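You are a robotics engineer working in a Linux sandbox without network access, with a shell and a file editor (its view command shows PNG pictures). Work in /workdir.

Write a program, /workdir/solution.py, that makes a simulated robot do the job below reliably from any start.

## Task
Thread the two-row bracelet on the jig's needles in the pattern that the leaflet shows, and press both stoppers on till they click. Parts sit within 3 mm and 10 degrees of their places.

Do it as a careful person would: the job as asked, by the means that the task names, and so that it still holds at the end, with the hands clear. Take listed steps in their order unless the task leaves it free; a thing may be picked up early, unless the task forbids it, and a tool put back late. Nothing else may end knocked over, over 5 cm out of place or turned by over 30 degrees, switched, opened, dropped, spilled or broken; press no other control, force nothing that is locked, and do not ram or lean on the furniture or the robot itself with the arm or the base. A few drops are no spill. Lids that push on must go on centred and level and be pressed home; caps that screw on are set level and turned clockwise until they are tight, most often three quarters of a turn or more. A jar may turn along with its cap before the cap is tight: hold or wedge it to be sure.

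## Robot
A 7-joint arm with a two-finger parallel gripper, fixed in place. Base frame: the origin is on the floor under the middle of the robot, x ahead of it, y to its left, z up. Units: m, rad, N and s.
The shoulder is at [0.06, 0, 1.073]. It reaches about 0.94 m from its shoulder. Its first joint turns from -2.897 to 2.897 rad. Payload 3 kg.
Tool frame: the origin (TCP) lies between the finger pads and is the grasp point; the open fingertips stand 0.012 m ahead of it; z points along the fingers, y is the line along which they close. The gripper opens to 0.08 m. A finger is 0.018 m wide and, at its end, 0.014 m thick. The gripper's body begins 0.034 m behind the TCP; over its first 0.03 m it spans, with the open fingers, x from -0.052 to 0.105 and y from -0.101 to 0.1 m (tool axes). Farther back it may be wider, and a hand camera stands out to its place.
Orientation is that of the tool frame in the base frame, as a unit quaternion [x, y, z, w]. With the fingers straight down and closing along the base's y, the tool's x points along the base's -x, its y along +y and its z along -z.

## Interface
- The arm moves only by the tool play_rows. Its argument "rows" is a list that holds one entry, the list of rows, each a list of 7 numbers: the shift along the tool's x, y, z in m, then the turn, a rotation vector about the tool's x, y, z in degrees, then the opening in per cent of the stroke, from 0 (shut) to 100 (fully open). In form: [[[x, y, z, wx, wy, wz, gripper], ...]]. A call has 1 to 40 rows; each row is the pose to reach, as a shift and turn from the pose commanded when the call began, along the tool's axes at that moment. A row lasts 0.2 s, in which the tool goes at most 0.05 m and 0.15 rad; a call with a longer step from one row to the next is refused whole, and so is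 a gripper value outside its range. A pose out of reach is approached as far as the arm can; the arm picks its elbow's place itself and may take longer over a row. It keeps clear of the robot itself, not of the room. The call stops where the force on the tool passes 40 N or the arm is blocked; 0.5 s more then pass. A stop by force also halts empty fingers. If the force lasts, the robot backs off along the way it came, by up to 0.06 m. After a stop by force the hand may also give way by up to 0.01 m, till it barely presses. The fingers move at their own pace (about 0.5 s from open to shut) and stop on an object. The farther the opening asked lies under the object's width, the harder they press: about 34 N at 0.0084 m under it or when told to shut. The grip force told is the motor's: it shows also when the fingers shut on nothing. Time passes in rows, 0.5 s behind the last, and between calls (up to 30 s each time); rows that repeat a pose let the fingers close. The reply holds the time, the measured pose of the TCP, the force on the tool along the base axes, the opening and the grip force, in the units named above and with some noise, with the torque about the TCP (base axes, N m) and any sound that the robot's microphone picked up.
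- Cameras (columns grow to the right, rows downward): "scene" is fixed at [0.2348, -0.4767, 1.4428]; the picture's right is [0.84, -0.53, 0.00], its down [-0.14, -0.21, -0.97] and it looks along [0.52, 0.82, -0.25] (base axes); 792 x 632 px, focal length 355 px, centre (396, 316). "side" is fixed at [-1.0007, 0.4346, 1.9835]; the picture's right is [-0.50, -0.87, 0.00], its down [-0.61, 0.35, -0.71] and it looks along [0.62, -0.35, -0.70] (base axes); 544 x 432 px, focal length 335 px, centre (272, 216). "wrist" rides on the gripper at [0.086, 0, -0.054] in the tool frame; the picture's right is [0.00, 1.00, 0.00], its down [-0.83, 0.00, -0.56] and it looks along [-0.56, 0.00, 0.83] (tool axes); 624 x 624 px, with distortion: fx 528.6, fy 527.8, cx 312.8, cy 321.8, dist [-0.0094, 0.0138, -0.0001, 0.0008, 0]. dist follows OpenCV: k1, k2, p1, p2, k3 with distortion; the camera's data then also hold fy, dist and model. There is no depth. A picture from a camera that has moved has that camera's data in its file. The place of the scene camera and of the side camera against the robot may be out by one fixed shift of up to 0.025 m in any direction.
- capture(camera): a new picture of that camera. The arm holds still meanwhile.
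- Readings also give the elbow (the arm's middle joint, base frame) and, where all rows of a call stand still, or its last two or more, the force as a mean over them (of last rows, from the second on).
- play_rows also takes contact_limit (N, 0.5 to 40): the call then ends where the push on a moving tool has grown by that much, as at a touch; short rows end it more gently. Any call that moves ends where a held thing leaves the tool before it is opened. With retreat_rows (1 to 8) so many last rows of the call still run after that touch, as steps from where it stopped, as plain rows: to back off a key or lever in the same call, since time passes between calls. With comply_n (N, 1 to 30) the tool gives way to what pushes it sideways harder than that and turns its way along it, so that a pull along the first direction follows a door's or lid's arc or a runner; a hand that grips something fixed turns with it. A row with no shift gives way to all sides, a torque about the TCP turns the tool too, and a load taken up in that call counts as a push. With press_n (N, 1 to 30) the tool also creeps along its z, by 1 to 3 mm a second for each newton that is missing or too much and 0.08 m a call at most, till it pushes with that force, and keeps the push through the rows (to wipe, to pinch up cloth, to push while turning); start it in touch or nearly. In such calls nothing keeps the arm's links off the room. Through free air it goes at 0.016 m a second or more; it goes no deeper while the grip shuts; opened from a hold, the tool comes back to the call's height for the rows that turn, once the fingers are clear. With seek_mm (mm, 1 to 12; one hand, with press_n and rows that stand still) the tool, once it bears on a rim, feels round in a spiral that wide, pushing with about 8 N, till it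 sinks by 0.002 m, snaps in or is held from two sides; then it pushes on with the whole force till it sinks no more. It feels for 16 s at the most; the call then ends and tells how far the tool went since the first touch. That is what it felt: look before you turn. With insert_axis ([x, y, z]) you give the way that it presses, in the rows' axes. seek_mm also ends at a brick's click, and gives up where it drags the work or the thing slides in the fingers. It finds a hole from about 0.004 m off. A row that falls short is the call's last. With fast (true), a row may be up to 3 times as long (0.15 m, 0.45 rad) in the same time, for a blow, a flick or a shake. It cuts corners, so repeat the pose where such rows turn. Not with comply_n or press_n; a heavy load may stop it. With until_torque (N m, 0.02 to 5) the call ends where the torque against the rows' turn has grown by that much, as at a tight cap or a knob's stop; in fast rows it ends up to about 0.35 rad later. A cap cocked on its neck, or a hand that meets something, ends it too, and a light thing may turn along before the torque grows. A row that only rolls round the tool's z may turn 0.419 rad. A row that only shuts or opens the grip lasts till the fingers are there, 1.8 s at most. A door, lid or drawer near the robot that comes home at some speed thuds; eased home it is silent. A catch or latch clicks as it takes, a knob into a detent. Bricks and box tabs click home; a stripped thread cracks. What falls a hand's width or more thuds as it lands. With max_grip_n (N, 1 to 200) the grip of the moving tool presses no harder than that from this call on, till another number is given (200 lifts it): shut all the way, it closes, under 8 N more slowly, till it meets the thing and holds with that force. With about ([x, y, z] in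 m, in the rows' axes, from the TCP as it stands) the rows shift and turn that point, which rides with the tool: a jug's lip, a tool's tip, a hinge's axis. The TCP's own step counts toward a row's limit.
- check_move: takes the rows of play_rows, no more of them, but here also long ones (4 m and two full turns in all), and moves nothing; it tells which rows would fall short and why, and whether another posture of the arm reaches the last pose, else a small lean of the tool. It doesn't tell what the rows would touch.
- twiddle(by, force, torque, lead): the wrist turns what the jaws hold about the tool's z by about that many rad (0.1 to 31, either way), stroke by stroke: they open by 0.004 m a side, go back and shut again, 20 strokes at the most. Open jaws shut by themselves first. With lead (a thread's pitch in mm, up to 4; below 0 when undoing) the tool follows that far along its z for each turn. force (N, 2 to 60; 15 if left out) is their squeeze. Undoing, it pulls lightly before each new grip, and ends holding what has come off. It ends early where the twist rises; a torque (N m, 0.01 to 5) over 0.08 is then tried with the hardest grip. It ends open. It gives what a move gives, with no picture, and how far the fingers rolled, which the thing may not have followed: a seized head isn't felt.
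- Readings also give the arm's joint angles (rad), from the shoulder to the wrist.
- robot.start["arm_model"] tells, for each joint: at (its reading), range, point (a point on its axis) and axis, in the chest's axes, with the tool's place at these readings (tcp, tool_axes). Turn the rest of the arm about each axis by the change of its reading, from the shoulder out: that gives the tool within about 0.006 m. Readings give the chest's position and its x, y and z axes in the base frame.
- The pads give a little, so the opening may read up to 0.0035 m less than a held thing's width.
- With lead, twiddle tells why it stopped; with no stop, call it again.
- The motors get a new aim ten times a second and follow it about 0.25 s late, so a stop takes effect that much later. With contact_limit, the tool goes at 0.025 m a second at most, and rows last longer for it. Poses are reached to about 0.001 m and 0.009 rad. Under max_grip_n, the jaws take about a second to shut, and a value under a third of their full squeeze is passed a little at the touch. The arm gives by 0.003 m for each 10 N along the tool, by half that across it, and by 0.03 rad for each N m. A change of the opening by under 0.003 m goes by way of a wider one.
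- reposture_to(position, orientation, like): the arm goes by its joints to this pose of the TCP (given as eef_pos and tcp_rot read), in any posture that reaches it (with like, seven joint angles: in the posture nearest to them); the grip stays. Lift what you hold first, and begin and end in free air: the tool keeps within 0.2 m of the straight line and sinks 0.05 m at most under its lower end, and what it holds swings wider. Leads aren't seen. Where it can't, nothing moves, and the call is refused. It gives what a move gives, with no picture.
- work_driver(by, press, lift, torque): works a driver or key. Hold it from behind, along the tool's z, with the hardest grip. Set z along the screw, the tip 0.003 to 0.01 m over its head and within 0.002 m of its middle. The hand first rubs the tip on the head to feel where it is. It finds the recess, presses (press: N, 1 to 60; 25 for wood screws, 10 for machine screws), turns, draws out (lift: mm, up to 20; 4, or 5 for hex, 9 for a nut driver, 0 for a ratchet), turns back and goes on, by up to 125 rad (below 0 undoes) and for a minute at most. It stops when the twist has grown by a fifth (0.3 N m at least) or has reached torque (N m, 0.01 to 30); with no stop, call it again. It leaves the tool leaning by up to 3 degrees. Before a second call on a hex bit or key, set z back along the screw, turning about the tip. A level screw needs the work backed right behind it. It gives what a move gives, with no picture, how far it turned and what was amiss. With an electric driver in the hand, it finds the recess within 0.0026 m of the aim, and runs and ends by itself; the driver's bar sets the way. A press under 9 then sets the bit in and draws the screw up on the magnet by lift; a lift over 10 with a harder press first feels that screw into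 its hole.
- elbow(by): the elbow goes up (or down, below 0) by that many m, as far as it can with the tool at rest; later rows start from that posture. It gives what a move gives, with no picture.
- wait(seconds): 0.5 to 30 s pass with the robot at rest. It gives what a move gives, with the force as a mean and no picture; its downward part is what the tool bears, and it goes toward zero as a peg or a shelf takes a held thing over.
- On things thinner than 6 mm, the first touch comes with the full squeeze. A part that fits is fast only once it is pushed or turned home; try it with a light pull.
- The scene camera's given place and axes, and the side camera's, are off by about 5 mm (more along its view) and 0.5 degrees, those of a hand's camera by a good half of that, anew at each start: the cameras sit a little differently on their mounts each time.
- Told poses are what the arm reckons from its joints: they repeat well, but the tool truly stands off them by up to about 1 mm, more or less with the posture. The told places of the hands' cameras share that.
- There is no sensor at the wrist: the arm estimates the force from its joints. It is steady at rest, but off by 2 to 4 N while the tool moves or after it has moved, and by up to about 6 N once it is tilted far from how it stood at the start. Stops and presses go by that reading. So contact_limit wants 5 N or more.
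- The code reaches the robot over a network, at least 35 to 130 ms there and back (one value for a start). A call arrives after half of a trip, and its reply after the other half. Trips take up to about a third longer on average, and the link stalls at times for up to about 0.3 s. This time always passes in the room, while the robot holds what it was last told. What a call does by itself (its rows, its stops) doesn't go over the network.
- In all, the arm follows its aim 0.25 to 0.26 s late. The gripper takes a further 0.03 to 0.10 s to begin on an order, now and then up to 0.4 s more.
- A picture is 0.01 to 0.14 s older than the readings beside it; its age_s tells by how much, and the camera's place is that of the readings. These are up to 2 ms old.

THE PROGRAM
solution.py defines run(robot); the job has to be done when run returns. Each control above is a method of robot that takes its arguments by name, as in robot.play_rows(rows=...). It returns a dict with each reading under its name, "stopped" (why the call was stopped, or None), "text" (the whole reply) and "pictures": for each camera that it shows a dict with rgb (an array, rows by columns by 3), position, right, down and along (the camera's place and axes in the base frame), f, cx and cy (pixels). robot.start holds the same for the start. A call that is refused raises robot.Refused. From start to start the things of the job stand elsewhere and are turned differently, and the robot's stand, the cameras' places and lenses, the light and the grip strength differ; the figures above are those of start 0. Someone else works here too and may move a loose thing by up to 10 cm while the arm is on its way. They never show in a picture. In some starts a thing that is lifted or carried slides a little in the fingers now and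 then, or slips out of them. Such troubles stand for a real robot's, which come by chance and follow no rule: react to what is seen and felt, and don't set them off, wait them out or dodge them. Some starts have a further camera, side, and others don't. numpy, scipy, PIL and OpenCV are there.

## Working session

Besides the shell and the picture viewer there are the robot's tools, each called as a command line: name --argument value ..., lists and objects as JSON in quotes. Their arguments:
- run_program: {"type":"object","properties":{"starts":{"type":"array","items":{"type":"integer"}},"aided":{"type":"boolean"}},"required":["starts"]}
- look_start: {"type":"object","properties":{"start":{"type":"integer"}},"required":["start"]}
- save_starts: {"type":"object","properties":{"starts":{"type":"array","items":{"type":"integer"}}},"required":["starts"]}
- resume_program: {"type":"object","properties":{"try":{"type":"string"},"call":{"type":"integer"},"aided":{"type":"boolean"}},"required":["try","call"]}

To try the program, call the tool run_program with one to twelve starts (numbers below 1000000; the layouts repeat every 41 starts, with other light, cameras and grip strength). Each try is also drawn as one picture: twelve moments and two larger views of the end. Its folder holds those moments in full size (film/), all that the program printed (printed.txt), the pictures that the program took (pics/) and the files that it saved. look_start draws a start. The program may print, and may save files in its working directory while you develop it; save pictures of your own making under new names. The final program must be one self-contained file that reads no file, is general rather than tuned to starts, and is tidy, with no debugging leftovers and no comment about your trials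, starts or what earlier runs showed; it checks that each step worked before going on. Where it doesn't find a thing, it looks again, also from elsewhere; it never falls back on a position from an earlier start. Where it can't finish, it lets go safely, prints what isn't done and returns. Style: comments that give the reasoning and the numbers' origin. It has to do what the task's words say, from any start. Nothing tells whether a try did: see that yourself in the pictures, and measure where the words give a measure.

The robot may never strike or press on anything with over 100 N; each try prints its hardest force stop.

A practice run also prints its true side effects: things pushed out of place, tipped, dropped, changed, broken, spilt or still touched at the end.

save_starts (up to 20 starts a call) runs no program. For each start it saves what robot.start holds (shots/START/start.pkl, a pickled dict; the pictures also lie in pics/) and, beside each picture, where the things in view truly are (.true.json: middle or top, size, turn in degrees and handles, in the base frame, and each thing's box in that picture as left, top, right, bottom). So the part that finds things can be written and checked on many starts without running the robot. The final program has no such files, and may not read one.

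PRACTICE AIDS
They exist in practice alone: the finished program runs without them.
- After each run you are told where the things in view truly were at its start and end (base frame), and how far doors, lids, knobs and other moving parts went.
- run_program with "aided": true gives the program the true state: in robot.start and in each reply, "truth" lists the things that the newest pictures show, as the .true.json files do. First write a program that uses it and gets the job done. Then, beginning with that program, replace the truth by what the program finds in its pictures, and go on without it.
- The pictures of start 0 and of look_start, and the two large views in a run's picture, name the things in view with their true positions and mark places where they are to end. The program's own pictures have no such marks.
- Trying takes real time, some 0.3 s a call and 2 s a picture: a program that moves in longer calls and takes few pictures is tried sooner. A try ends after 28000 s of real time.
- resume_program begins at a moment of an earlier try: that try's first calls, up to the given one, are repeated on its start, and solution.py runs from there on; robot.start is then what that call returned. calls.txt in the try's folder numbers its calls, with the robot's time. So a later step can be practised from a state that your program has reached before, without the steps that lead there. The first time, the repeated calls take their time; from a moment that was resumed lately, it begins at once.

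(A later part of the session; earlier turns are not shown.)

```bash
cd /workdir && cat src/c_room.py src/d_leaf.py src/e_find.py
```

```text
# ---------------------------------------------------------------------------------------------------------------------
# The hand, the arm and what stands in their way

def boxes(*spans):
    """Middles and half sizes of boxes, each given as its x, y and z spans in mm."""
    spans = np.array(spans, float).reshape(-1, 3, 2) * MM
    return spans.mean(2), (spans[..., 1] - spans[..., 0]) / 2


# The hand in the tool frame, from the robot's description and pictures of it: palm (two boxes), its bulge, the camera
# and its bracket, and the wrist behind (two boxes).
BODY = boxes([-24, 24, -102, 102, -64, -34], [-33, 33, -104, 104, -105, -64], [-53, -30, -30, 30, -100, -45],
             [62, 96, -20, 20, -80, -43], [30, 106, -20, 20, -100, -58], [-46, 46, -95, 95, -160, -100],
             [-50, 50, -50, 50, -270, -160])
# From the arm model: the wrist's centre lies this far behind the TCP and this far to the side of the tool's axis.
WRIST_BACK, WRIST_ASIDE = 0.207, 0.088
UPPER_ARM, STRETCHED, FOLDED = 0.327, 0.716, 0.21  # the last two: from the shoulder to the wrist's centre
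# The jig is screwed to a corner table. In its frame the walls meet at x = WALL, at 45 degrees each, the table ends at
# x = FRONT, and the leaflet leans back behind the jig.
WALL, FRONT = 0.615, -0.198
LEAFLET, LEAFLET_HALF = pose([0.183, 0, 0], turn("y", -60)), 0.215
TRAY, TRAY_FLOOR = np.array([180, 260]) * MM, 4 * MM
TRAVEL = 0.215  # the TCP's height at which the fingers and a held part clear the needle tips by over 20 mm
CARRY = 0.048  # and at which they clear the tray rims and the loose parts


def fingers(jaw, sweep=0.0):
    """Tips and roots of the fingers at this opening, with the room that each takes while closing by `sweep`."""
    half = jaw / 2 / MM
    return boxes(*[[-x, x, *sorted((side * (half - sweep / MM), side * (half + thick))), back, front]
                   for side in (-1, 1) for x, thick, back, front in ((9, 14, -10, 12), (11, 27, -36, -10))])


def box_gap(solid, points):
    """Each point's distance from the nearest box; negative inside."""
    over = abs(points[..., None, :] - solid[0]) - solid[1]
    return (np.linalg.norm(np.maximum(over, 0), axis=-1) + np.minimum(over.max(-1), 0)).min(-1)


def box_corners(solid):
    return np.array([middle + corners(2 * half) for middle, half in zip(*solid)])


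def into(frames, points):
    return (points - frames[:, None, :3, 3]) @ frames[:, :3, :3]


def out_of(frames, points):
    return points @ frames[:, :3, :3].transpose(0, 2, 1) + frames[:, None, :3, 3]


def rectangle(size, height, spacing):
    """Points round a level rectangle."""
    a, b = size[:2] / 2
    ends = np.array([[a, b], [-a, b], [-a, -b], [a, -b], [a, b]])
    points = np.concatenate([np.linspace(p, q, int(np.linalg.norm(q - p) / spacing) + 2)
                             for p, q in zip(ends, ends[1:])])
    return np.c_[points, np.full(len(points), height)]


def wrist(frames):
    """For tool poses, with the elbow up: the wrist's centre, and the direction from it to the tool's axis."""
    along = frames[:, :3, 2]
    joint = frames[:, :3, 3] - WRIST_BACK * along
    line = joint - SHOULDER
    span = np.linalg.norm(line, axis=1, keepdims=True)
    share = 0.42  # by the links' lengths, the elbow stands over about this share of the way to the wrist
    elbow = SHOULDER + share * line + np.sqrt(np.maximum(UPPER_ARM ** 2 - (share * span) ** 2, 0)) * UP
    aside = joint - elbow
    aside -= (aside * along).sum(1, keepdims=True) * along
    # With forearm and tool nearly in line the direction is undefined, and the arm keeps it pointing outward.
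    flat = line * [1, 1, 0]
    aside += 0.3 * flat * ((aside * flat).sum(1, keepdims=True) < 0.03 * span)
    aside -= (aside * along).sum(1, keepdims=True) * along
    aside /= np.linalg.norm(aside, axis=1, keepdims=True)
    return joint - WRIST_ASIDE * aside, aside


def reach_margin(frames):
    """How far tool poses are from a stretched arm, a folded arm and the last joint's end (166 degrees either way, of
    which 160 are used; a degree counts as a millimetre)."""
    centre, aside = wrist(frames)
    span = np.linalg.norm(centre - SHOULDER, axis=1)
    roll = np.degrees(np.arctan2((aside * frames[:, :3, 1]).sum(1), -(aside * frames[:, :3, 0]).sum(1)))
    return np.minimum.reduce([STRETCHED - span, span - FOLDED, (160 - abs(wrap(roll + 45))) * MM])


class Room:
    """What is known of the table. `white` is the mat's colour, `stack` the height of what has been threaded, and
    `toppled` holds the kinds of part that have fallen or been set down, and so may lie any way up."""

    def __init__(self, jig, white=None):
        self.jig, self.white, self.trays, self.parts = jig, white, [], []
        self.stack, self.toppled = STACK_FOOT, set()

    @property
    def table(self):
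        return self.jig[2, 3]

    @property
    def yaw(self):
        return heading(self.jig[:3, 0])

    def local(self, points):
        return apply(inverse(self.jig), points)

    def off_jig(self, frame):
        """The level distance from the needles."""
        return np.linalg.norm(self.local(frame[:3, 3])[:2])

    def floor(self, point):
        """The height of what a part at this place rests on."""
        if (abs(self.local(point)[:2]) < PLATE[:2] / 2).all():
            return self.table + PLATE[2]
        inside = any((abs(apply(inverse(tray), point)[:2]) < TRAY / 2).all() for tray in self.trays)
        return self.table + TRAY_FLOOR * inside

    def wall_gap(self, points):
        """The distance from the walls and the leaflet."""
        local = self.local(points)
        sheet = np.maximum(apply(inverse(LEAFLET), local)[..., 2], abs(local[..., 1]) - LEAFLET_HALF)
        return np.minimum((WALL - local[..., 0] - abs(local[..., 1])) / np.sqrt(2), sheet)

    def hand_wall_gap(self, frames):
        """The same for the hand. The palm's rim is added, as the leaflet's edge could pass between its corners."""
        points = np.r_[box_corners(BODY).reshape(-1, 3), rectangle(np.array([66, 208]) * MM, -0.05, 0.03)]
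        return self.wall_gap(out_of(frames, points)).min(1)

    def obstacles(self, without=None):
        """All that stands on the table, as middles and radii of balls."""
        spacing = 4 * MM
        heights = np.arange(STACK_FOOT, NEEDLE_TIP + spacing, spacing)
        needles = np.array([[0, y, z] for y in (-PITCH / 2, PITCH / 2) for z in heights])
        threaded = needles[:, 2] < self.stack + BEAD_SIZE[2]  # one bead of the next pair may be on already
        bar_ends = np.array([[x * MM, y * MM, z] for x in (-4, 4) for y in (-17, 17)
                             for z in heights[heights < self.stack]]).reshape(-1, 3)
        groups = [(apply(self.jig, needles), np.where(threaded, 9 * MM, 2 * MM)), (apply(self.jig, bar_ends), 3.5 * MM)]
        groups += [(apply(self.jig, rectangle(size - spacing, height, spacing)), spacing / 2) for size, height in
                   ((BLOCK, STACK_FOOT - spacing / 2), (PLATE, PLATE[2] - spacing / 2), (PLATE, PLATE[2] / 2))]
        groups += [(apply(tray, rectangle(TRAY, 5.5 * MM, spacing)), 3.5 * MM) for tray in self.trays]
        for part in self.parts:
            if part is not without and part.kind in BARS:
                groups += [(apply(part.frame, rectangle(part.size, z, spacing)), 0.0)
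                           for z in part.size[2] * np.array([-0.5, 0, 0.5])]
            elif part is not without:
                groups.append((part.at[None], 9 * MM if part.kind != "stopper" else 8.5 * MM))
        return (np.concatenate([points for points, _ in groups]),
                np.concatenate([np.broadcast_to(radii, len(points)) for points, radii in groups]))

    def body_gap(self, frames, without=None):
        """The least gap between the hand (without its fingers) and anything else, for each tool pose."""
        points, radii = self.obstacles(without)
        lowest = out_of(frames, box_corners(BODY).reshape(-1, 3))[..., 2].min(1) - self.table
        near = points[:, 2] + radii > self.table + lowest.min() - 0.02
        near &= np.linalg.norm(points[:, None, :2] - frames[:, :2, 3], axis=-1).min(1) < 0.25
        gap = np.minimum(self.hand_wall_gap(frames), lowest)
        if near.any():
            gap = np.minimum(gap, (box_gap(BODY, into(frames, points[near])) - radii[near]).min(1))
        # The wrist's housing, a drum 0.2 m long and 0.11 m thick, can come down as far as the needle tips.
        centre, aside = wrist(frames)
        axis = np.cross(frames[:, :3, 2], aside)
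        for y in (-PITCH / 2, PITCH / 2):
            offset = apply(self.jig, [0, y, NEEDLE_TIP + 4 * MM]) - centre
            slide = np.clip((offset * axis).sum(1, keepdims=True), -0.1, 0.1)
            gap = np.minimum(gap, np.linalg.norm(offset - slide * axis, axis=1) - 0.055)
        return gap


def find_trays(views, jig, white):
    """The trays' poses, from their blue felt. Each spot of the table is voted on, mostly by the steepest view."""
    xs, ys = np.arange(-0.19, 0.18, MM), np.arange(-0.56, 0.56, MM)
    votes, looks = np.zeros((2, len(xs), len(ys)))
    grid = apply(jig, np.stack([*np.meshgrid(xs, ys, indexing="ij"), np.full(votes.shape, 6 * MM)], -1))
    for view in views:
        pixels, rays = view.project(grid), grid - view.frame[:3, 3]
        weight = view.free(pixels) * (rays[..., 2] / np.linalg.norm(rays, axis=-1)) ** 40
        shares = (view.sample(pixels) + 4) / (white + 4)
        votes += weight * (shares[..., 2] > 1.083 * shares[..., 0])  # bluer than the mat
        looks += weight
    felt = (votes > looks / 2) & (WALL - 0.03 - xs[:, None] - abs(ys) > 0)  # the grey walls would pass too
    labels, count = ndimage.label(ndimage.binary_opening(felt, np.ones((9, 9))))
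    trays = []
    for index in range(1, count + 1):
        patch = (labels == index).astype(np.uint8)
        if 0.6 < patch.sum() * MM ** 2 / TRAY.prod() < 1.2:
            (column, row), _, angle = cv2.minAreaRect(cv2.findNonZero(patch))
            trays.append(jig @ pose([xs[0] + row * MM, ys[0] + column * MM, 0], turn("z", -wrap(angle, 90))))
    return trays


# ---------------------------------------------------------------------------------------------------------------------
# The leaflet: a grid of numbered panels, six to a row. The first shows the bare jig, the next thirteen one step each.

PANEL = np.array([66.9, 86.8]) * MM  # width and height
GRID_TOP = 0.278  # up the leaflet from its foot
# Colours of the drawn parts against the paper.
PRINTED = {"end": (0.5, 0.5, 0.5), "spacer": (0.53, 0.42, 0.22), "stopper": (0.18, 0.18, 0.18), "paper": (1, 1, 1),
           "teal": (0.16, 0.38, 0.38), "cream": (0.68, 0.63, 0.52), "orange": (0.64, 0.29, 0.17)}


def read_leaflet(view, jig):
    """The steps as (left needle, right needle) pairs, from the bottom up; None if the reading makes no sense."""
    step, top, left = 0.5 * MM, GRID_TOP + 0.04, 0.25
    flat, _ = view.flatten(jig @ LEAFLET, np.arange(top, -0.02, -step), np.arange(left, -left, -step))
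    # The grid's thin dark lines give its exact place and scale; its top line is sought within 20 mm.
    ink = cv2.morphologyEx(np.log(flat.mean(-1) + 4), cv2.MORPH_BLACKHAT, np.ones((9, 9)))
    down, across = np.median(ink, 1), np.median(ink, 0)
    grids = [left / step + shift + scale * PANEL[0] / step * np.arange(-3, 4)
             for shift in range(-45, 46) for scale in np.arange(0.96, 1.04, 0.004)]
    columns = max(grids, key=lambda lines: np.interp(lines, np.arange(len(across)), across).sum())
    rows = 40 + down[40:120].argmax() + np.arange(3) * np.diff(columns).mean() * PANEL[1] / PANEL[0]

    def colour(panel, below, aside):
        """The colour so many mm below the middle of a panel's top line and to its right."""
        spot = (columns[panel % 6:][:2].mean() + aside * MM / step, rows[panel // 6] + below * MM / step)
        return np.median(cv2.getRectSubPix(flat, (11, 11), spot), (0, 1))

    # Each panel draws its new parts at the same two spots over the needles; its right margin is bare paper.
    drawn = np.array([[colour(panel, 40, -7.2), colour(panel, 41.5, 6.8)] for panel in range(1, 14)])
    papers = np.array([[colour(panel, 35, 26)] for panel in range(1, 14)])
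    for _ in range(3):  # over-exposed paper hides the light's cast, so each reading's bulk corrects the next one
        steps = [tuple(nearest(colour_gaps(rgb, paper, PRINTED)) for rgb in pair)
                 for pair, [paper] in zip(drawn, papers)]
        papers *= np.median(drawn / papers / [[PRINTED[kind] for kind in step] for step in steps], (0, 1))
    # A sound reading has bars on both needles and fills the needles just up to the stoppers.
    paired = all((a == b or (a in BEADS and b in BEADS)) and a != "paper" for a, b in steps)
    height = sum(SIZE.get(kind, BEAD_SIZE)[2] for kind, _ in steps[:-1])
    fits = steps[-1] == ("stopper", "stopper") and abs(STACK_FOOT + height - STACK_TOP) < 4 * MM
    return steps if paired and fits else None


# ---------------------------------------------------------------------------------------------------------------------
# Finding the loose parts

def fit_resting(view, room, kind, frame, tilt=0.0):
    """Fits a part that rests on the table, which gives the depth that one picture lacks.
    `tilt` (rad) lets it lean, as on a tray's rim; its height is then set once more for the lean found."""
    part = Part(kind, frame.copy())
    lying = abs(frame[2, 2]) < 0.7
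    turns = [tilt, tilt, 0.08] if kind in BARS else [0, tilt, 0.15] if lying else [tilt, tilt, 0]
    for _ in range(2 if tilt else 1):
        part.at[:] = view.on_level(view.project(part.at), room.floor(part.at) + part.height / 2)
        axes = turn("z", heading(part.frame[:3, 2]))
        settle(view, part, [1.5 * MM, 1.5 * MM, 0, *turns], axes, 200, DOUBT * (tilt > 0))
    part.distance = np.linalg.norm(part.at - view.frame[:3, 3])
    return part


def fit_toppled(view, room, kind, level, last):
    """The best of all ways in which a fallen part may lie. A hole counts for a pose if it shows where expected, and
    against it if not. Lying flat is likelier than leaning, and the pose last seen wins a near tie."""
    if kind in BARS:
        turns = [turn("x", roll) for roll in (0, 45, 90, 135)]
    else:
        turns = [np.eye(3)] + [turn("z", way) @ turn("y", 90) for way in range(0, 180, 30)]
        turns += [rotation @ turn("x", 180) for rotation in turns if kind == "stopper"]
    guesses = [(level @ pose(rotation=rotation), tilt, -0.5 * tilt) for rotation in turns for tilt in (0, 0.15)]
    fits = [(fit_resting(view, room, kind, frame, tilt), bonus) for frame, tilt, bonus in guesses + [(last, 0, 0.04)]]
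    return max(fits, key=lambda fit: fit[0].support + 0.3 * (fit[0].bore - 0.4) * (fit[0].bore != 0) + fit[1])[0]


def fit_part(view, room, kind, frame, leeway):
    """The part of this kind near `frame`, if outline, holes and colour (within `leeway`) all bear it out."""
    level = pose(frame[:3, 3], turn("z", heading(frame[:3, 0])))
    part = fit_resting(view, room, kind, level)
    if kind in room.toppled and not (part.bore > 0.7 and part.support > 0.6):
        part = fit_toppled(view, room, kind, level, frame)
        trace("toppled?", kind, round(part.support, 2), round(part.bore, 2), round(np.degrees(np.arccos(np.clip(part.frame[2, 2], -1, 1)))))  # DEV
    if part.upright:
        # The dark hole is the surer sign: a cream bead's outline fades on the pale mat.
        sound = part.support > 0.42 if kind == "stopper" else part.support > 0.25 and part.bore > 0.55
    else:  # no hole may show, so the outline has to be clearer; and its side is lit otherwise than its top
        sound, leeway = part.support > 0.6, max(leeway, 0.4)
    gaps = shade(view, part, room.white)
    alike = BARS if kind in BARS else BEADS if kind in BEADS else [kind]
    return part if sound and gaps[kind] < leeway and nearest(gaps, alike) == kind else None


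def in_sight(view, part):
    """The share of the part's outline that nothing known covers."""
    return view.free(view.project(apply(part.frame, part.outline(view)[0]))).mean()


def steepness(view, part):
    ray = view.frame[:3, 3] - part.at
    return ray[2] / np.linalg.norm(ray)


def hides(view, part, point):
    hull = cv2.convexHull(view.project(apply(part.frame, part.hull)).astype(np.float32))
    return cv2.pointPolygonTest(hull, view.project(point), True) > -2


def update_parts(view, room, target=None):
    """Brings the map up to date with a view. Anything may have been moved, so every known part in plain sight (and
    `target` in any case) has to be found again or is struck off. Views flatter than 45 degrees are not relied on."""
    def add(part):
        if all(np.linalg.norm(part.at - other.at) > 10 * MM for other in room.parts):  # nearer, it is the same part
            room.parts.append(part)

    top = room.stack + BEAD_SIZE[2]  # what is threaded must not be taken for loose parts
    stack = corners(np.array([18 * MM, 39 * MM, top - STACK_FOOT])) + UP * (top + STACK_FOOT) / 2
    view.cover(apply(room.jig, stack), 3)
    kept = []
    for old in room.parts:
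        if old is target or (steepness(view, old) > 0.75 and in_sight(view, old) > 0.95):
            new = fit_part(view, room, old.kind, old.frame, 0.7)  # a known part may stand in the hand's shadow
            if new is None:
                trace("lost", old.kind, room.local(old.at) * 1e3)  # DEV
                continue
            if new.distance < old.distance or old is target or np.linalg.norm(new.at - old.at) > 4 * MM:
                old.frame, old.distance, old.support, old.bore = new.frame, new.distance, new.support, new.bore
        kept.append(old)
    room.parts = []
    for part in sorted(kept, key=lambda part: -part.support):
        add(part)
    # Bars go first, since a bar's end also answers to the ring of a bead.
    for is_bar, x, y, yaw, _ in sorted(candidates(view, room.jig), key=lambda found: (not found[0], -found[4])):
        spot = apply(room.jig, [x, y, 9 * MM])
        probe = Part("end" if is_bar else "cream", pose(spot, room.jig[:3, :3] @ turn("z", yaw)))
        if steepness(view, probe) < 0.7 or in_sight(view, probe) < 0.9 or room.wall_gap(spot) < 5 * MM or x < FRONT:
            continue
        kind = nearest(shade(view, probe, room.white))
        if kind == "plate" or (kind in BARS) != is_bar or any(hides(view, part, spot) for part in room.parts):
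            continue
        part = fit_part(view, room, kind, probe.frame, 0.25)
        if part is not None:
            add(part)
            if part in room.parts: trace("new", kind, room.local(part.at) * 1e3, round(part.support, 2), round(part.bore, 2))  # DEV
```

```bash
cd /workdir && cat src/f_plan.py src/g_arm.py; cat dev/load.py dev/sum.sh dev/devhead.py dev/devtail.py
```

```text
# ---------------------------------------------------------------------------------------------------------------------
# Planning. Every choice has a cost: 0 is ideal, and 1 about as bad as leaning the hand by 12 degrees.

AWKWARD = 7  # rather than risk a grasp that costs more, the part is dragged to a better place
PITCH_RANGE = (-25, 42)  # beyond this lean the camera on one side, or the palm on the other, meets the table
THREAD_DEPTH = 25 * MM  # how far a part is led down its needle; the palm, 34 mm behind the TCP, stays clear of the tip


class Plan:
    """A tool pose for a part: to grip it across `width` from the opening `jaw`, or to drag it by `shift`."""

    def __init__(self, part, frame, cost, jaw=0.0, width=0.0, shift=None):
        self.part, self.frame, self.cost, self.jaw, self.width, self.shift = part, frame, cost, jaw, width, shift


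def shortfall(value, wanted):
    """0 where the value is as large as wanted, growing to 1 as it shrinks to nothing."""
    return np.maximum(0, 1 - value / wanted) ** 2


def reach_from_above(frames):
    """The reach margin over the whole way down from the travelling height."""
    return np.minimum.reduce([reach_margin(np.array([raised(f, h) for f in frames])) for h in (0, 0.1, TRAVEL)])


def standing_pitch(kind, in_hand):
    """The hand's lean that stands a held part upright, counted about the middle of PITCH_RANGE."""
    axis = in_hand[:, 2]
    return wrap(np.degrees(np.arctan2(axis[0], -axis[2])) - 8, 360 if kind == "stopper" else 180) + 8


def closing_ways(part):
    """The ways to close on a part: (yaw, width, skew, pitch, cost). Skew is how far the pads are from lying flat on
    it; closing turns the part by that much."""
    along, axis = heading(part.frame[:3, 0]), heading(part.frame[:3, 2])
    if abs(part.frame[2, 2]) < 0.5:
        skews = (0,) if part.kind in BARS else (0, -20, 20)
        ways = [(axis + half + skew, part.size[0], skew) for half in (0, 180) for skew in skews]
        ways += [(axis + quarter + skew, part.size[2], skew) for quarter in (90, 270) for skew in (0, -15, 15)]
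    elif part.kind in BARS:
        ways = [(along + half + skew, part.size[1], skew) for half in (0, 180) for skew in range(-30, 31, 10)]
        ways += [(along + quarter + skew, part.size[0], skew) for quarter in (90, 270) for skew in (0, -6, 6)]
    else:
        ways = [(yaw, part.size[0], 0) for yaw in range(0, 360, 5)]

    def cost(yaw, width, skew, pitch):
        if part.upright:  # a bar held by its ends is less surely square to the fingers
            return abs(pitch) / 12 + abs(skew) / 12 + 1.5 * (width > 30 * MM)
        # A fallen part is righted by leaning the hand the other way before it is set down. It drops on its face from
        # within 25 degrees, and a stopper upside down takes two such turns. Other grips can only move it.
        in_hand = hand(yaw, pitch).T @ part.frame[:3, :3]
        wanted = standing_pitch(part.kind, in_hand)
        reached = np.clip(wanted, *PITCH_RANGE)
        rights = abs(in_hand[1, 2]) < 0.5 and (abs(wanted - reached) < 25 or abs(reached - pitch) > 60)
        return abs(pitch) / 40 + abs(skew) / 12 + 4 * (not rights)

    pitches = (0, -8, 8, -16, 16, -24, 24, 28, 32, 40) if part.upright else (0, -12, 16, 30, *PITCH_RANGE)
    return [(*way, pitch, cost(*way, pitch)) for way in ways for pitch in pitches]


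def place_fingers(room, part, rotation, width, skew, points, radii):
    """The best grasp with the hand turned this way, among obstacles near the part. The fingers may sit off the
    part's middle, stop higher or open less, each at a price. Its cost is infinite if they fit nowhere."""
    # The tips stay off the floor by twice the arm's error. On a stopper they stay higher: when it is pressed home
    # they must not land on the end bar first.
    clear = (4.5 if part.kind == "stopper" and part.upright else 2.1) * MM
    across = part.kind in BARS and width < 30 * MM  # there the fingers have the bar's length to choose from
    sides = TIP_HALF if across else part.size[1] / 2
    span = width / np.cos(np.radians(skew)) + 2 * sides * abs(np.tan(np.radians(skew)))
    aside, lift = (a.ravel() * MM for a in np.meshgrid(np.arange(-6, 6.1, 1.5) * (1.5 if across else 1), (0, 2, 4)))
    # How far ahead of the TCP the part's middle lies when the tips' lowest edge is at that height.
    down, drop = -rotation[2], part.at[2] - room.floor(part.at) - clear - lift
    ahead = (TIP_HALF * abs(down[0]) + TIP_AHEAD * down[2] - drop - aside * down[0]) / down[2]
    tools = np.array([pose(part.at - rotation @ [x, 0, z], rotation) for x, z in zip(aside, ahead)])
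    overlap = TIP_AHEAD - ahead + part.height / 2
    hold = 6 * shortfall(overlap / part.height, 0.8) + 0.6 * (aside / ((9 if across else 4) * MM)) ** 2
    hold += lift / (2 * MM)
    # A rounded part is squeezed out unless the pads reach past its widest place.
    hold[overlap < max(3.5 * MM, 0.6 * part.height * (part.kind in BEADS or not part.upright))] = np.inf
    local, best = into(tools, points), Plan(part, None, np.inf)
    for slack, price in ((6 * MM, 0), (4 * MM, 0.5), (2.5 * MM, 1.5)):
        jaw = span + 2 * slack
        gap = (box_gap(fingers(jaw, slack), local) - radii).min(1, initial=1)
        costs = np.where(gap > 0.5 * MM, hold + price + 5 * shortfall(gap, 5 * MM), np.inf)
        if costs.min() < best.cost:
            best = Plan(part, tools[costs.argmin()], costs.min(), jaw, width)
            best.info = f"skew={skew} w={width * 1e3:.0f} aside={aside[costs.argmin()] * 1e3:.1f} lift={lift[costs.argmin()] * 1e3:.0f} slack={slack * 1e3} gap={gap[costs.argmin()] * 1e3:.1f}"  # DEV
    return best


def plan_grasp(room, part, like=None):
    """The cheapest grasp, or None. With `like`, the hand keeps that plan's rotation to within 0.15 rad, so that the
    picture taken over the part still holds for it."""
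    points, radii = room.obstacles(part)
    near = np.linalg.norm(points - part.at, axis=1) < 0.075
    ways = closing_ways(part)
    if like is not None:
        ways = [way for way in ways
                if Rotation.from_matrix(like.frame[:3, :3].T @ hand(way[0], way[3])).magnitude() < 0.15]
    if not ways:
        return None
    rotations = [hand(yaw, pitch) for yaw, _, _, pitch, _ in ways]
    frames = np.array([pose(part.at - 6 * MM * rotation[:, 2], rotation) for rotation in rotations])
    body, reach = room.body_gap(frames, part), reach_from_above(frames)
    # The yaw used at the needles is slightly preferred: the less the hand turns, the less its errors change.
    costs = np.array([cost + abs(wrap(yaw - room.yaw - 90)) / 200 for yaw, *_, cost in ways])
    costs += 8 * shortfall(body, (25 if part.upright else 12) * MM) + 4 * shortfall(reach, 25 * MM)
    costs[(body < 6 * MM) | (reach < 2 * MM)] = np.inf
    best = Plan(part, None, np.inf)
    for index in np.argsort(costs):
        if costs[index] >= best.cost:
            break
        plan = place_fingers(room, part, rotations[index], *ways[index][1:3], points[near], radii[near])
        plan.cost += costs[index]
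        plan.info = f"yaw={wrap(ways[index][0] - room.yaw - 90):.0f} pitch={ways[index][3]} {getattr(plan, 'info', '')} body={body[index] * 1e3:.0f} reach={reach[index] * 1e3:.0f} cost={plan.cost:.1f}"  # DEV
        best = min(best, plan, key=lambda plan: plan.cost)
    return best if np.isfinite(best.cost) else None


def drag_goals(room, part):
    """Straight shifts that bump into nothing and stay on the same floor, as (cost with the grasp after it, shift)."""
    points, radii = room.obstacles(part)
    in_the_way = points[:, 2] + radii > room.floor(part.at) + MM
    points, radii = points[in_the_way], radii[in_the_way]
    start, shape = part.frame, (np.zeros((1, 3)), part.size[None] / 2)
    goals = []
    for angle in range(0, 360, 30):
        way = room.jig[:3, :3] @ turn("z", angle)[:, 0]
        for length in np.array([15, 30, 55, 90]) * MM:
            path = np.array([shifted(start, way * step) for step in np.arange(0, length + MM, 5 * MM)])
            if part.kind in BARS:
                gaps = (box_gap(shape, into(path, points)) - radii).min(1)
            else:
                gaps = (np.linalg.norm(into(path, points), axis=-1) - radii).min(1) - part.size[0] / 2
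            end = path[-1, :3, 3]
            if gaps.min() < min(gaps[0] - MM, 3 * MM) or room.floor(end + 3 * MM * way) != room.floor(start[:3, 3]):
                break
            if room.local(end)[0] < FRONT + 0.03 or room.wall_gap(end) < 0.03:
                break
            part.frame = path[-1]
            grasp = plan_grasp(room, part)
            part.frame = start
            # A place with no grasp is still a step toward one. The shortest drags often leave too little room.
            cost = (grasp.cost if grasp else 20) + max(length, 30 * MM) / 0.04 + 1.5 * (length < 30 * MM)
            goals.append((cost + 3 * shortfall(gaps[1:].min(), 8 * MM), way * length))
    return sorted(goals, key=lambda goal: goal[0])


def plan_drag(room, part):
    """Drags a part that cannot be gripped where it lies, with a fingertip on its top: the rubber holds better on the
    part than the part on the table. An open hand gets one finger in where the shut hand's palm would not fit."""
    points, radii = room.obstacles(part)
    top = part.at + UP * part.height / 2
    tips = [(0, roll) for roll in (0, -12, 12, -24, 24)] + [(STROKE, roll) for roll in (-8, 8)]
    ways = np.array([(yaw, pitch, *tip) for yaw in range(0, 360, 15) for pitch in (0, -12, 12, -24, 24, 36, 45)
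                     for tip in tips])
    yaws, pitches, jaws, rolls = ways.T
    rotations = [hand(yaw, pitch) @ turn("x", roll) for yaw, pitch, roll in zip(yaws, pitches, rolls)]
    # The tip's lowest corner or edge goes on the middle of the part.
    frames = np.array([pose(top + r @ (np.sign(r[2].round(3)) * [TIP_HALF, jaw / 2 + 11 * MM, TIP_AHEAD]), r)
                       for r, jaw in zip(rotations, jaws)])
    for price, shift in drag_goals(room, part)[:8]:
        costs = abs(pitches) / 24 + abs(rolls) / 12 + 1.5 * jaws / STROKE
        for share in (0, 0.5, 1):
            for jaw in (0, STROKE):
                alive = np.flatnonzero(np.isfinite(costs) & (jaws == jaw))
                if not len(alive):
                    continue
                moved = np.array([shifted(frame, share * shift) for frame in frames[alive]])
                near = np.linalg.norm(points - top - share * shift, axis=1) < 0.06 + jaw
                gap = (box_gap(fingers(jaw), into(moved, points[near])) - radii[near]).min(1, initial=1)
                body, reach = room.body_gap(moved, part), reach_from_above(moved)
                costs[alive] += 3 * shortfall(body, 20 * MM) + shortfall(reach, 25 * MM) + 2 * shortfall(gap, 4 * MM)
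                costs[alive[(body < 5 * MM) | (reach < 2 * MM) | (gap < 0)]] = np.inf
        if np.isfinite(costs.min()):
            trace("drag plan", part.kind, ways[costs.argmin()], round(costs.min(), 1), round(price, 1), shift @ room.jig[:3, :3] * 1e3)  # DEV
            return Plan(part, frames[costs.argmin()], price + costs.min(), jaws[costs.argmin()], shift=shift)
    return None


def plan_rest(room, held):
    """Where to set a held part down: in the open, in easy reach and as near to upright as the hand can lean."""
    points, radii = room.obstacles()
    grid = np.array([[x, y, 0] for x in np.arange(-0.12, 0.11, 0.02) for y in np.arange(-0.36, 0.37, 0.02)])
    spots = apply(room.jig, grid)
    space = (np.linalg.norm(spots[:, None, :2] - points[:, :2], axis=-1) - radii).min(1)
    space[(abs(grid[:, :2]) < PLATE[:2] / 2).all(1)] = 0
    pitch, yaws = np.clip(standing_pitch(held.kind, held.frame[:3, :3]), *PITCH_RANGE), np.arange(0, 360, 15)
    rotations = np.array([hand(yaw, pitch) for yaw in yaws])
    lowest = (apply(held.frame, held.hull) @ rotations[0].T)[:, 2].min()
    plans = []
    for index in np.argsort(-space)[:40]:
        spot = np.r_[spots[index, :2], room.floor(spots[index]) - lowest]
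        frames = np.array([pose(spot - (r @ held.at) * [1, 1, 0], r) for r in rotations])
        costs = (8 * shortfall(room.body_gap(frames), 15 * MM) + 8 * shortfall(reach_from_above(frames), 40 * MM)
                 + 8 * shortfall(space[index], 70 * MM) + abs(wrap(yaws - room.yaw - 60)) / 200)
        plans.append(Plan(held, frames[costs.argmin()], costs.min()))
    return min(plans, key=lambda plan: plan.cost)


def low_way(room, start, goals):
    """Waypoints at the carrying height to the first goal that can be reached so, or none. Parts are carried low
    because one that slips from high up bounces and rolls far."""
    def low(frame):
        return raised(frame, room.table + CARRY - frame[2, 3])

    for goal in goals:
        path = np.array([low(start)] + between(low(start), low(goal), 0.02))
        # Fingers and part need 55 mm from the stack's middle. A hand that begins in a tight place may leave it.
        distances = [room.off_jig(frame) for frame in path]
        if min(distances) < min(0.055, distances[0]) or reach_margin(path).min() < 2 * MM:
            continue
        gaps = room.body_gap(path)
        if gaps.min() > min(15 * MM, gaps[0] - MM) and gaps[-1] > 15 * MM and reach_from_above(path[-1:])[0] > 10 * MM:
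            return [raised(start, (path[0, 2, 3] - start[2, 3]) / 2), path[0], path[-1]]
    return []


def plan_carry(room, start, hover):
    """A low way to a spot close beside the jig, from where the part is lifted to the needle tips."""
    here = room.local(start[:3, 3])[:2]
    spots = [np.array([x, side * y]) for x in (0, -0.04, 0.04) for y in np.arange(0.07, 0.19, 0.02) for side in (-1, 1)]
    spots = sorted((spot for spot in spots if np.linalg.norm(spot) < np.linalg.norm(here) + 0.02),
                   key=lambda spot: np.linalg.norm(spot) + 0.4 * np.linalg.norm(spot - here))
    goals = (pose(apply(room.jig, [*spot, 0]), frame[:3, :3]) for frame in (hover, start) for spot in spots)
    return low_way(room, start, goals)


def threading_pose(room, held, y):
    """The tool pose that stands the held part, hole upright, on the tip of the needle at `y` (a bar on both).
    Round parts are held across the row, since the other needle's bead leaves no room for a finger between them."""
    axis = held.frame[:3, 2]
    axis = -axis if axis[2] > 0 and held.kind != "stopper" else axis
    along = held.frame[:3, 0] if held.kind in BARS else np.cross([0, 1, 0], axis) / np.hypot(axis[0], axis[2])
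    in_hand = np.c_[along, np.cross(axis, along), axis]
    centre = apply(room.jig, [0, y, NEEDLE_TIP + held.size[2] / 2])
    rotations = [room.jig[:3, :3] @ turn("z", quarter) @ in_hand.T for quarter in (90, -90)]
    frames = [pose(centre - rotation @ held.at, rotation) for rotation in rotations]
    deep = np.array([raised(frame, -min(THREAD_DEPTH, NEEDLE_TIP - room.stack)) for frame in frames])
    turning = abs(wrap(np.array([split_yaw(frame)[0] for frame in frames]) - room.yaw - 60))
    costs = turning / 100 + 8 * shortfall(room.body_gap(deep), 10 * MM) + 4 * shortfall(reach_margin(deep), 25 * MM)
    return frames[costs.argmin()]


# ---------------------------------------------------------------------------------------------------------------------
# Moving

PLAIN = [0.0, -0.4, 0.0, 2.2, 0.0, 1.45, 0.0]  # joint angles: facing front, elbow up, untwisted, fingers down


class Arm:
    """The robot in terms of poses in the base frame. Rows count from the pose last commanded, so that pose is kept
    in `aim`. `jaw` is the opening that the next rows ask for, and `clicks` counts the snaps heard."""

    def __init__(self, robot):
        self.robot, self.reply = robot, robot.start
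        self.fix, self.mounts, self.mount = np.eye(4), [], None
        self.aim, self.jaw, self.clicks = self.measured(), STROKE, 0

    @property
    def opening(self):
        return self.reply["opening"]

    @property
    def joints(self):
        return self.reply["joint angles"]

    def measured(self):
        return pose(self.reply["eef_pos"], Rotation.from_quat(self.reply["tcp_rot"]).as_matrix())

    def look(self, margin=10):
        """A wrist view, with the fingers and `margin` pixels round them masked, and the tool's pose as `view.tool`.
        That pose is reckoned back from the camera's, which is told more finely than the tool's."""
        self.reply = self.robot.wait(seconds=0.5)  # a picture is up to 0.14 s older than its pose, so be at rest
        got = self.robot.capture(camera="wrist")
        view = View(got["pictures"]["wrist"], self.fix)
        if len(self.mounts) < 20:
            self.mounts.append(inverse(self.measured()) @ view.told)
            mounts = np.array(self.mounts)
            self.mount = pose(mounts[:, :3, 3].mean(0), Rotation.from_matrix(mounts[:, :3, :3]).mean().as_matrix())
        self.aim = view.tool = view.told @ inverse(self.mount)
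        for solid in box_corners(fingers(self.opening)):
            view.cover(apply(view.tool, solid), margin)
        trace("  look", len(LOG), tagof(), self.joints)  # DEV
        LOG.append((tagof(), {**self.reply, **got, "fix": self.fix, "aim": self.aim}))  # DEV
        return view

    def play(self, poses, **options):
        """One call with a row for each pose; tells whether it ran to its end."""
        rows = []
        for target in poses:
            step = inverse(self.aim) @ target
            spin = Rotation.from_matrix(step[:3, :3]).as_rotvec(degrees=True)
            rows.append([*map(float, step[:3, 3]), *map(float, spin), float(100 * self.jaw / STROKE)])
        self.reply = self.robot.play_rows(rows=[rows], **options)
        self.clicks += "snap" in str(self.reply.get("heard"))
        off = inverse(poses[-1]) @ self.measured()  # DEV
        trace("  play", len(rows), (poses[-1][:3, 3] * 1e3).round(1), (off[:3, 3] * 1e3).round(1), self.reply["ft_force"], self.reply["opening"], self.reply["clock"], self.reply.get("heard", ""), self.reply.get("out of reach, approached as far as the arm can", ""), self.reply["stopped"])  # DEV
        done = not self.reply["stopped"] and "out of reach" not in self.reply["text"]
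        self.aim = poses[-1] if done else self.measured()
        return done

    def grip(self, jaw):
        self.jaw = min(jaw, STROKE)
        self.play([self.aim])
        return self.opening

    def move(self, *targets, stride=0.04, **options):
        """Goes through the targets in straight lines; tells whether it arrived. Where a row falls short, the elbow
        is raised, which gives the joints room again, and the rest of the way is tried twice more."""
        path, retries = [], 2
        for target in targets:
            path += between(path[-1] if path else self.aim, target, stride)
        while path:
            # A call takes 40 rows, and their rotation vectors have to stay under half a turn.
            turns = Rotation.from_matrix([self.aim[:3, :3].T @ p[:3, :3] for p in path[:40]]).magnitude()
            count = int(np.argmax(turns > 2.9)) if (turns > 2.9).any() else len(turns)
            if self.play(path[:count], **options):
                path = path[count:]
                lagging = np.linalg.norm(self.measured()[:3, 3] - self.aim[:3, 3]) > 2 * MM
                if lagging and not options and not self.play([self.aim] * 3):
                    return False
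            elif self.reply["stopped"] or not retries:
                return False
            else:
                retries -= 1
                self.raise_elbow()
                reached = np.argmin([np.linalg.norm((p - self.aim) * [0.1, 0.1, 0.1, 1]) for p in path[:count]])
                path = between(self.aim, path[reached], stride) + path[reached + 1:]
        return True

    def raise_elbow(self):
        self.reply = self.robot.elbow(by=0.2)
        trace("ELBOW", self.joints)  # DEV
        self.aim = self.measured()

    def reposture(self, target, joints):
        """Goes to a pose in free air by the joints; tells whether the robot has found a way. If not, nothing moves."""
        try:
            self.reply = self.robot.reposture_to(position=target[:3, 3].tolist(), like=list(map(float, joints)),
                                                 orientation=Rotation.from_matrix(target[:3, :3]).as_quat().tolist())
        except self.robot.Refused as why:  # DEV
            trace("REFUSED reposture", why)  # DEV
            return False  # DEV
        except self.robot.Refused:
            return False
        trace("REPOSTURE", self.joints, self.reply["stopped"])  # DEV
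        self.aim = self.measured()
        return True

    def untwist(self, target):
        return self.reposture(target, [np.radians(heading(target[:3, 3] - SHOULDER)), *PLAIN[1:]])

    def tool_at(self, joints):
        """The tool's pose at these joint angles, by the robot's arm model."""
        model = self.robot.start["arm_model"]
        frame = pose(model["tcp"], np.transpose(model["tool_axes"]))
        for point, axis, angle in [*zip(model["point"], model["axis"], np.subtract(joints, model["at"]))][::-1]:
            spin = Rotation.from_rotvec(np.multiply(axis, angle)).as_matrix()
            frame = pose(point - spin @ point, spin) @ frame
        return shifted(frame, self.robot.start["chest position"])

    def unhook(self):
        """Brings the forearm from behind the robot's camera mast to the front: the elbow is stretched till the arm
        points up, the arm turns, and the elbow bends again. Short steps keep the tool near its straight lines; one
        that would end in the mast is refused, and the next goes round it."""
        for goal in ([*self.joints[:3], 0.6, *self.joints[4:]], [*PLAIN[:3], 0.6, *PLAIN[4:]], PLAIN):
            for joints in np.linspace(self.joints, goal, 5)[1:]:
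                self.reposture(self.tool_at(joints), joints)
import glob,sys,pickle,json,time,re
sys.path.insert(0,'dev')
from sheet import sheet
def trace(*a): pass
for f in sorted(glob.glob('src/*.py')): exec(compile(open(f).read(),f,'exec'))
np.set_printoptions(precision=2,suppress=True,linewidth=180)
def truth(s):
    T={}
    for c in ['scene','wrist','side']:
        for t in json.load(open(f'shots/{s}/pics/000_{c}.true.json'))['things']: T[tuple(t['centre'])]=t
    return list(T.values())
def draw(im,view,part,k=1,col=(255,0,255)):
    for p in view.project(apply(part.frame,part.outline(view)[0])): cv2.circle(im,(int((p[0]+.5)*k*16-8),int((p[1]+.5)*k*16-8)),12,col,-1,cv2.LINE_AA,4)
def crop(view,part,r=40,size=200,text='',col=(255,0,255)):
    k=size/(2*r);c=np.round(view.project(part.at)).astype(int)
    im=cv2.getRectSubPix(view.rgb.astype(np.uint8),(2*r,2*r),(c[0]-0.5,c[1]-0.5));im=cv2.resize(im,(size,size),interpolation=cv2.INTER_CUBIC)
    for p in view.project(apply(part.frame,part.outline(view)[0])):
        q=(p-(c-r)+.5)*k-.5; cv2.circle(im,(int(q[0]*16),int(q[1]*16)),10,col,-1,cv2.LINE_AA,4)
    for i,t in enumerate(text.split('\n')): cv2.putText(im,t,(2,12+13*i),0,0.42,(255,255,0),1)
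    return im
def log(run):
    L=pickle.load(open(run+'/log.pkl','rb'))
    for t,r in L:
        p=r['pictures']['wrist']
        if p['rgb'].ndim<3: p['rgb']=cv2.imdecode(p['rgb'],1)
    return L
def getview(r,margin=3):
    v=View(r['pictures']['wrist'],r['fix']); v.tool=r['aim']
    for b in box_corners(fingers(r['opening'])): v.cover(apply(v.tool,b),margin)
    return v
def getroom(L):
    room=Room(L[0][1]['jig'],L[0][1]['white']); room.trays=L[0][1]['trays']; return room
cd /workdir
for d in "$@"; do echo "== $d  $(grep -c '^shut' $d/trace.txt) picks"; awk '
/^FETCH/{f=$0; shown=0}
function hdr(){ if(!shown){print substr(f,1,150); shown=1} }
/^above/{ab=$0}
/^  look/{lk=$2}
/^SLID/{hdr(); print "   SLID #" lk, ab}
/^(MISS|NOT|NOCLICK|seen False|SET|SHIFT|BLOCK|RELE|RESU|RECL|REPL|REFU|CORN|ELBOWX)/{hdr(); print "   #" lk, $0}
/^  play/ && (!/None$/ || / row [0-9]+ \(/) && !/changed by as much/{hdr(); print "   #" lk, substr($0,1,220)}
/^placed/ && ($4<0.5 || $5>0.38 || $3>2 || $3<-2){hdr(); print "   #" lk, $0}
' $d/trace.txt; done
import pickle, sys, time
LOG = []
TRACE = open("trace.txt", "w", buffering=1)
np.set_printoptions(precision=2, suppress=True, linewidth=200)
def trace(*a): print(*a, file=TRACE)
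def dump():
    out = []
    for tag, r in LOG:
        r = dict(r); p = dict(r["pictures"]["wrist"]); p["rgb"] = cv2.imencode(".jpg", np.asarray(p["rgb"]), [cv2.IMWRITE_JPEG_QUALITY, 97, cv2.IMWRITE_JPEG_SAMPLING_FACTOR, cv2.IMWRITE_JPEG_SAMPLING_FACTOR_444])[1]
        r["pictures"] = {"wrist": p}; out.append((tag, r))
    pickle.dump(out, open("log.pkl", "wb"))
def tagof():
    f = sys._getframe(2); v = f.f_locals; name = f.f_code.co_name
    kind = v.get("kind") or getattr(v.get("held") or v.get("part") or getattr(v.get("grasp"), "part", None), "kind", "")
    name = {"find_jig": "search", "calibrate": "cal", "read_pattern": "leaf", "survey": "sur", "check": {"approach": "look"}.get(f.f_back.f_code.co_name, "drag"), "straddle": "down", "measure_held": "shut", "follow_slide": "above", "in_place": "front"}.get(name, name)
    return f"{kind}_{name}" if kind else name


_run = run
def run(robot):
    try:
        _run(robot)
    finally:
        dump()
```

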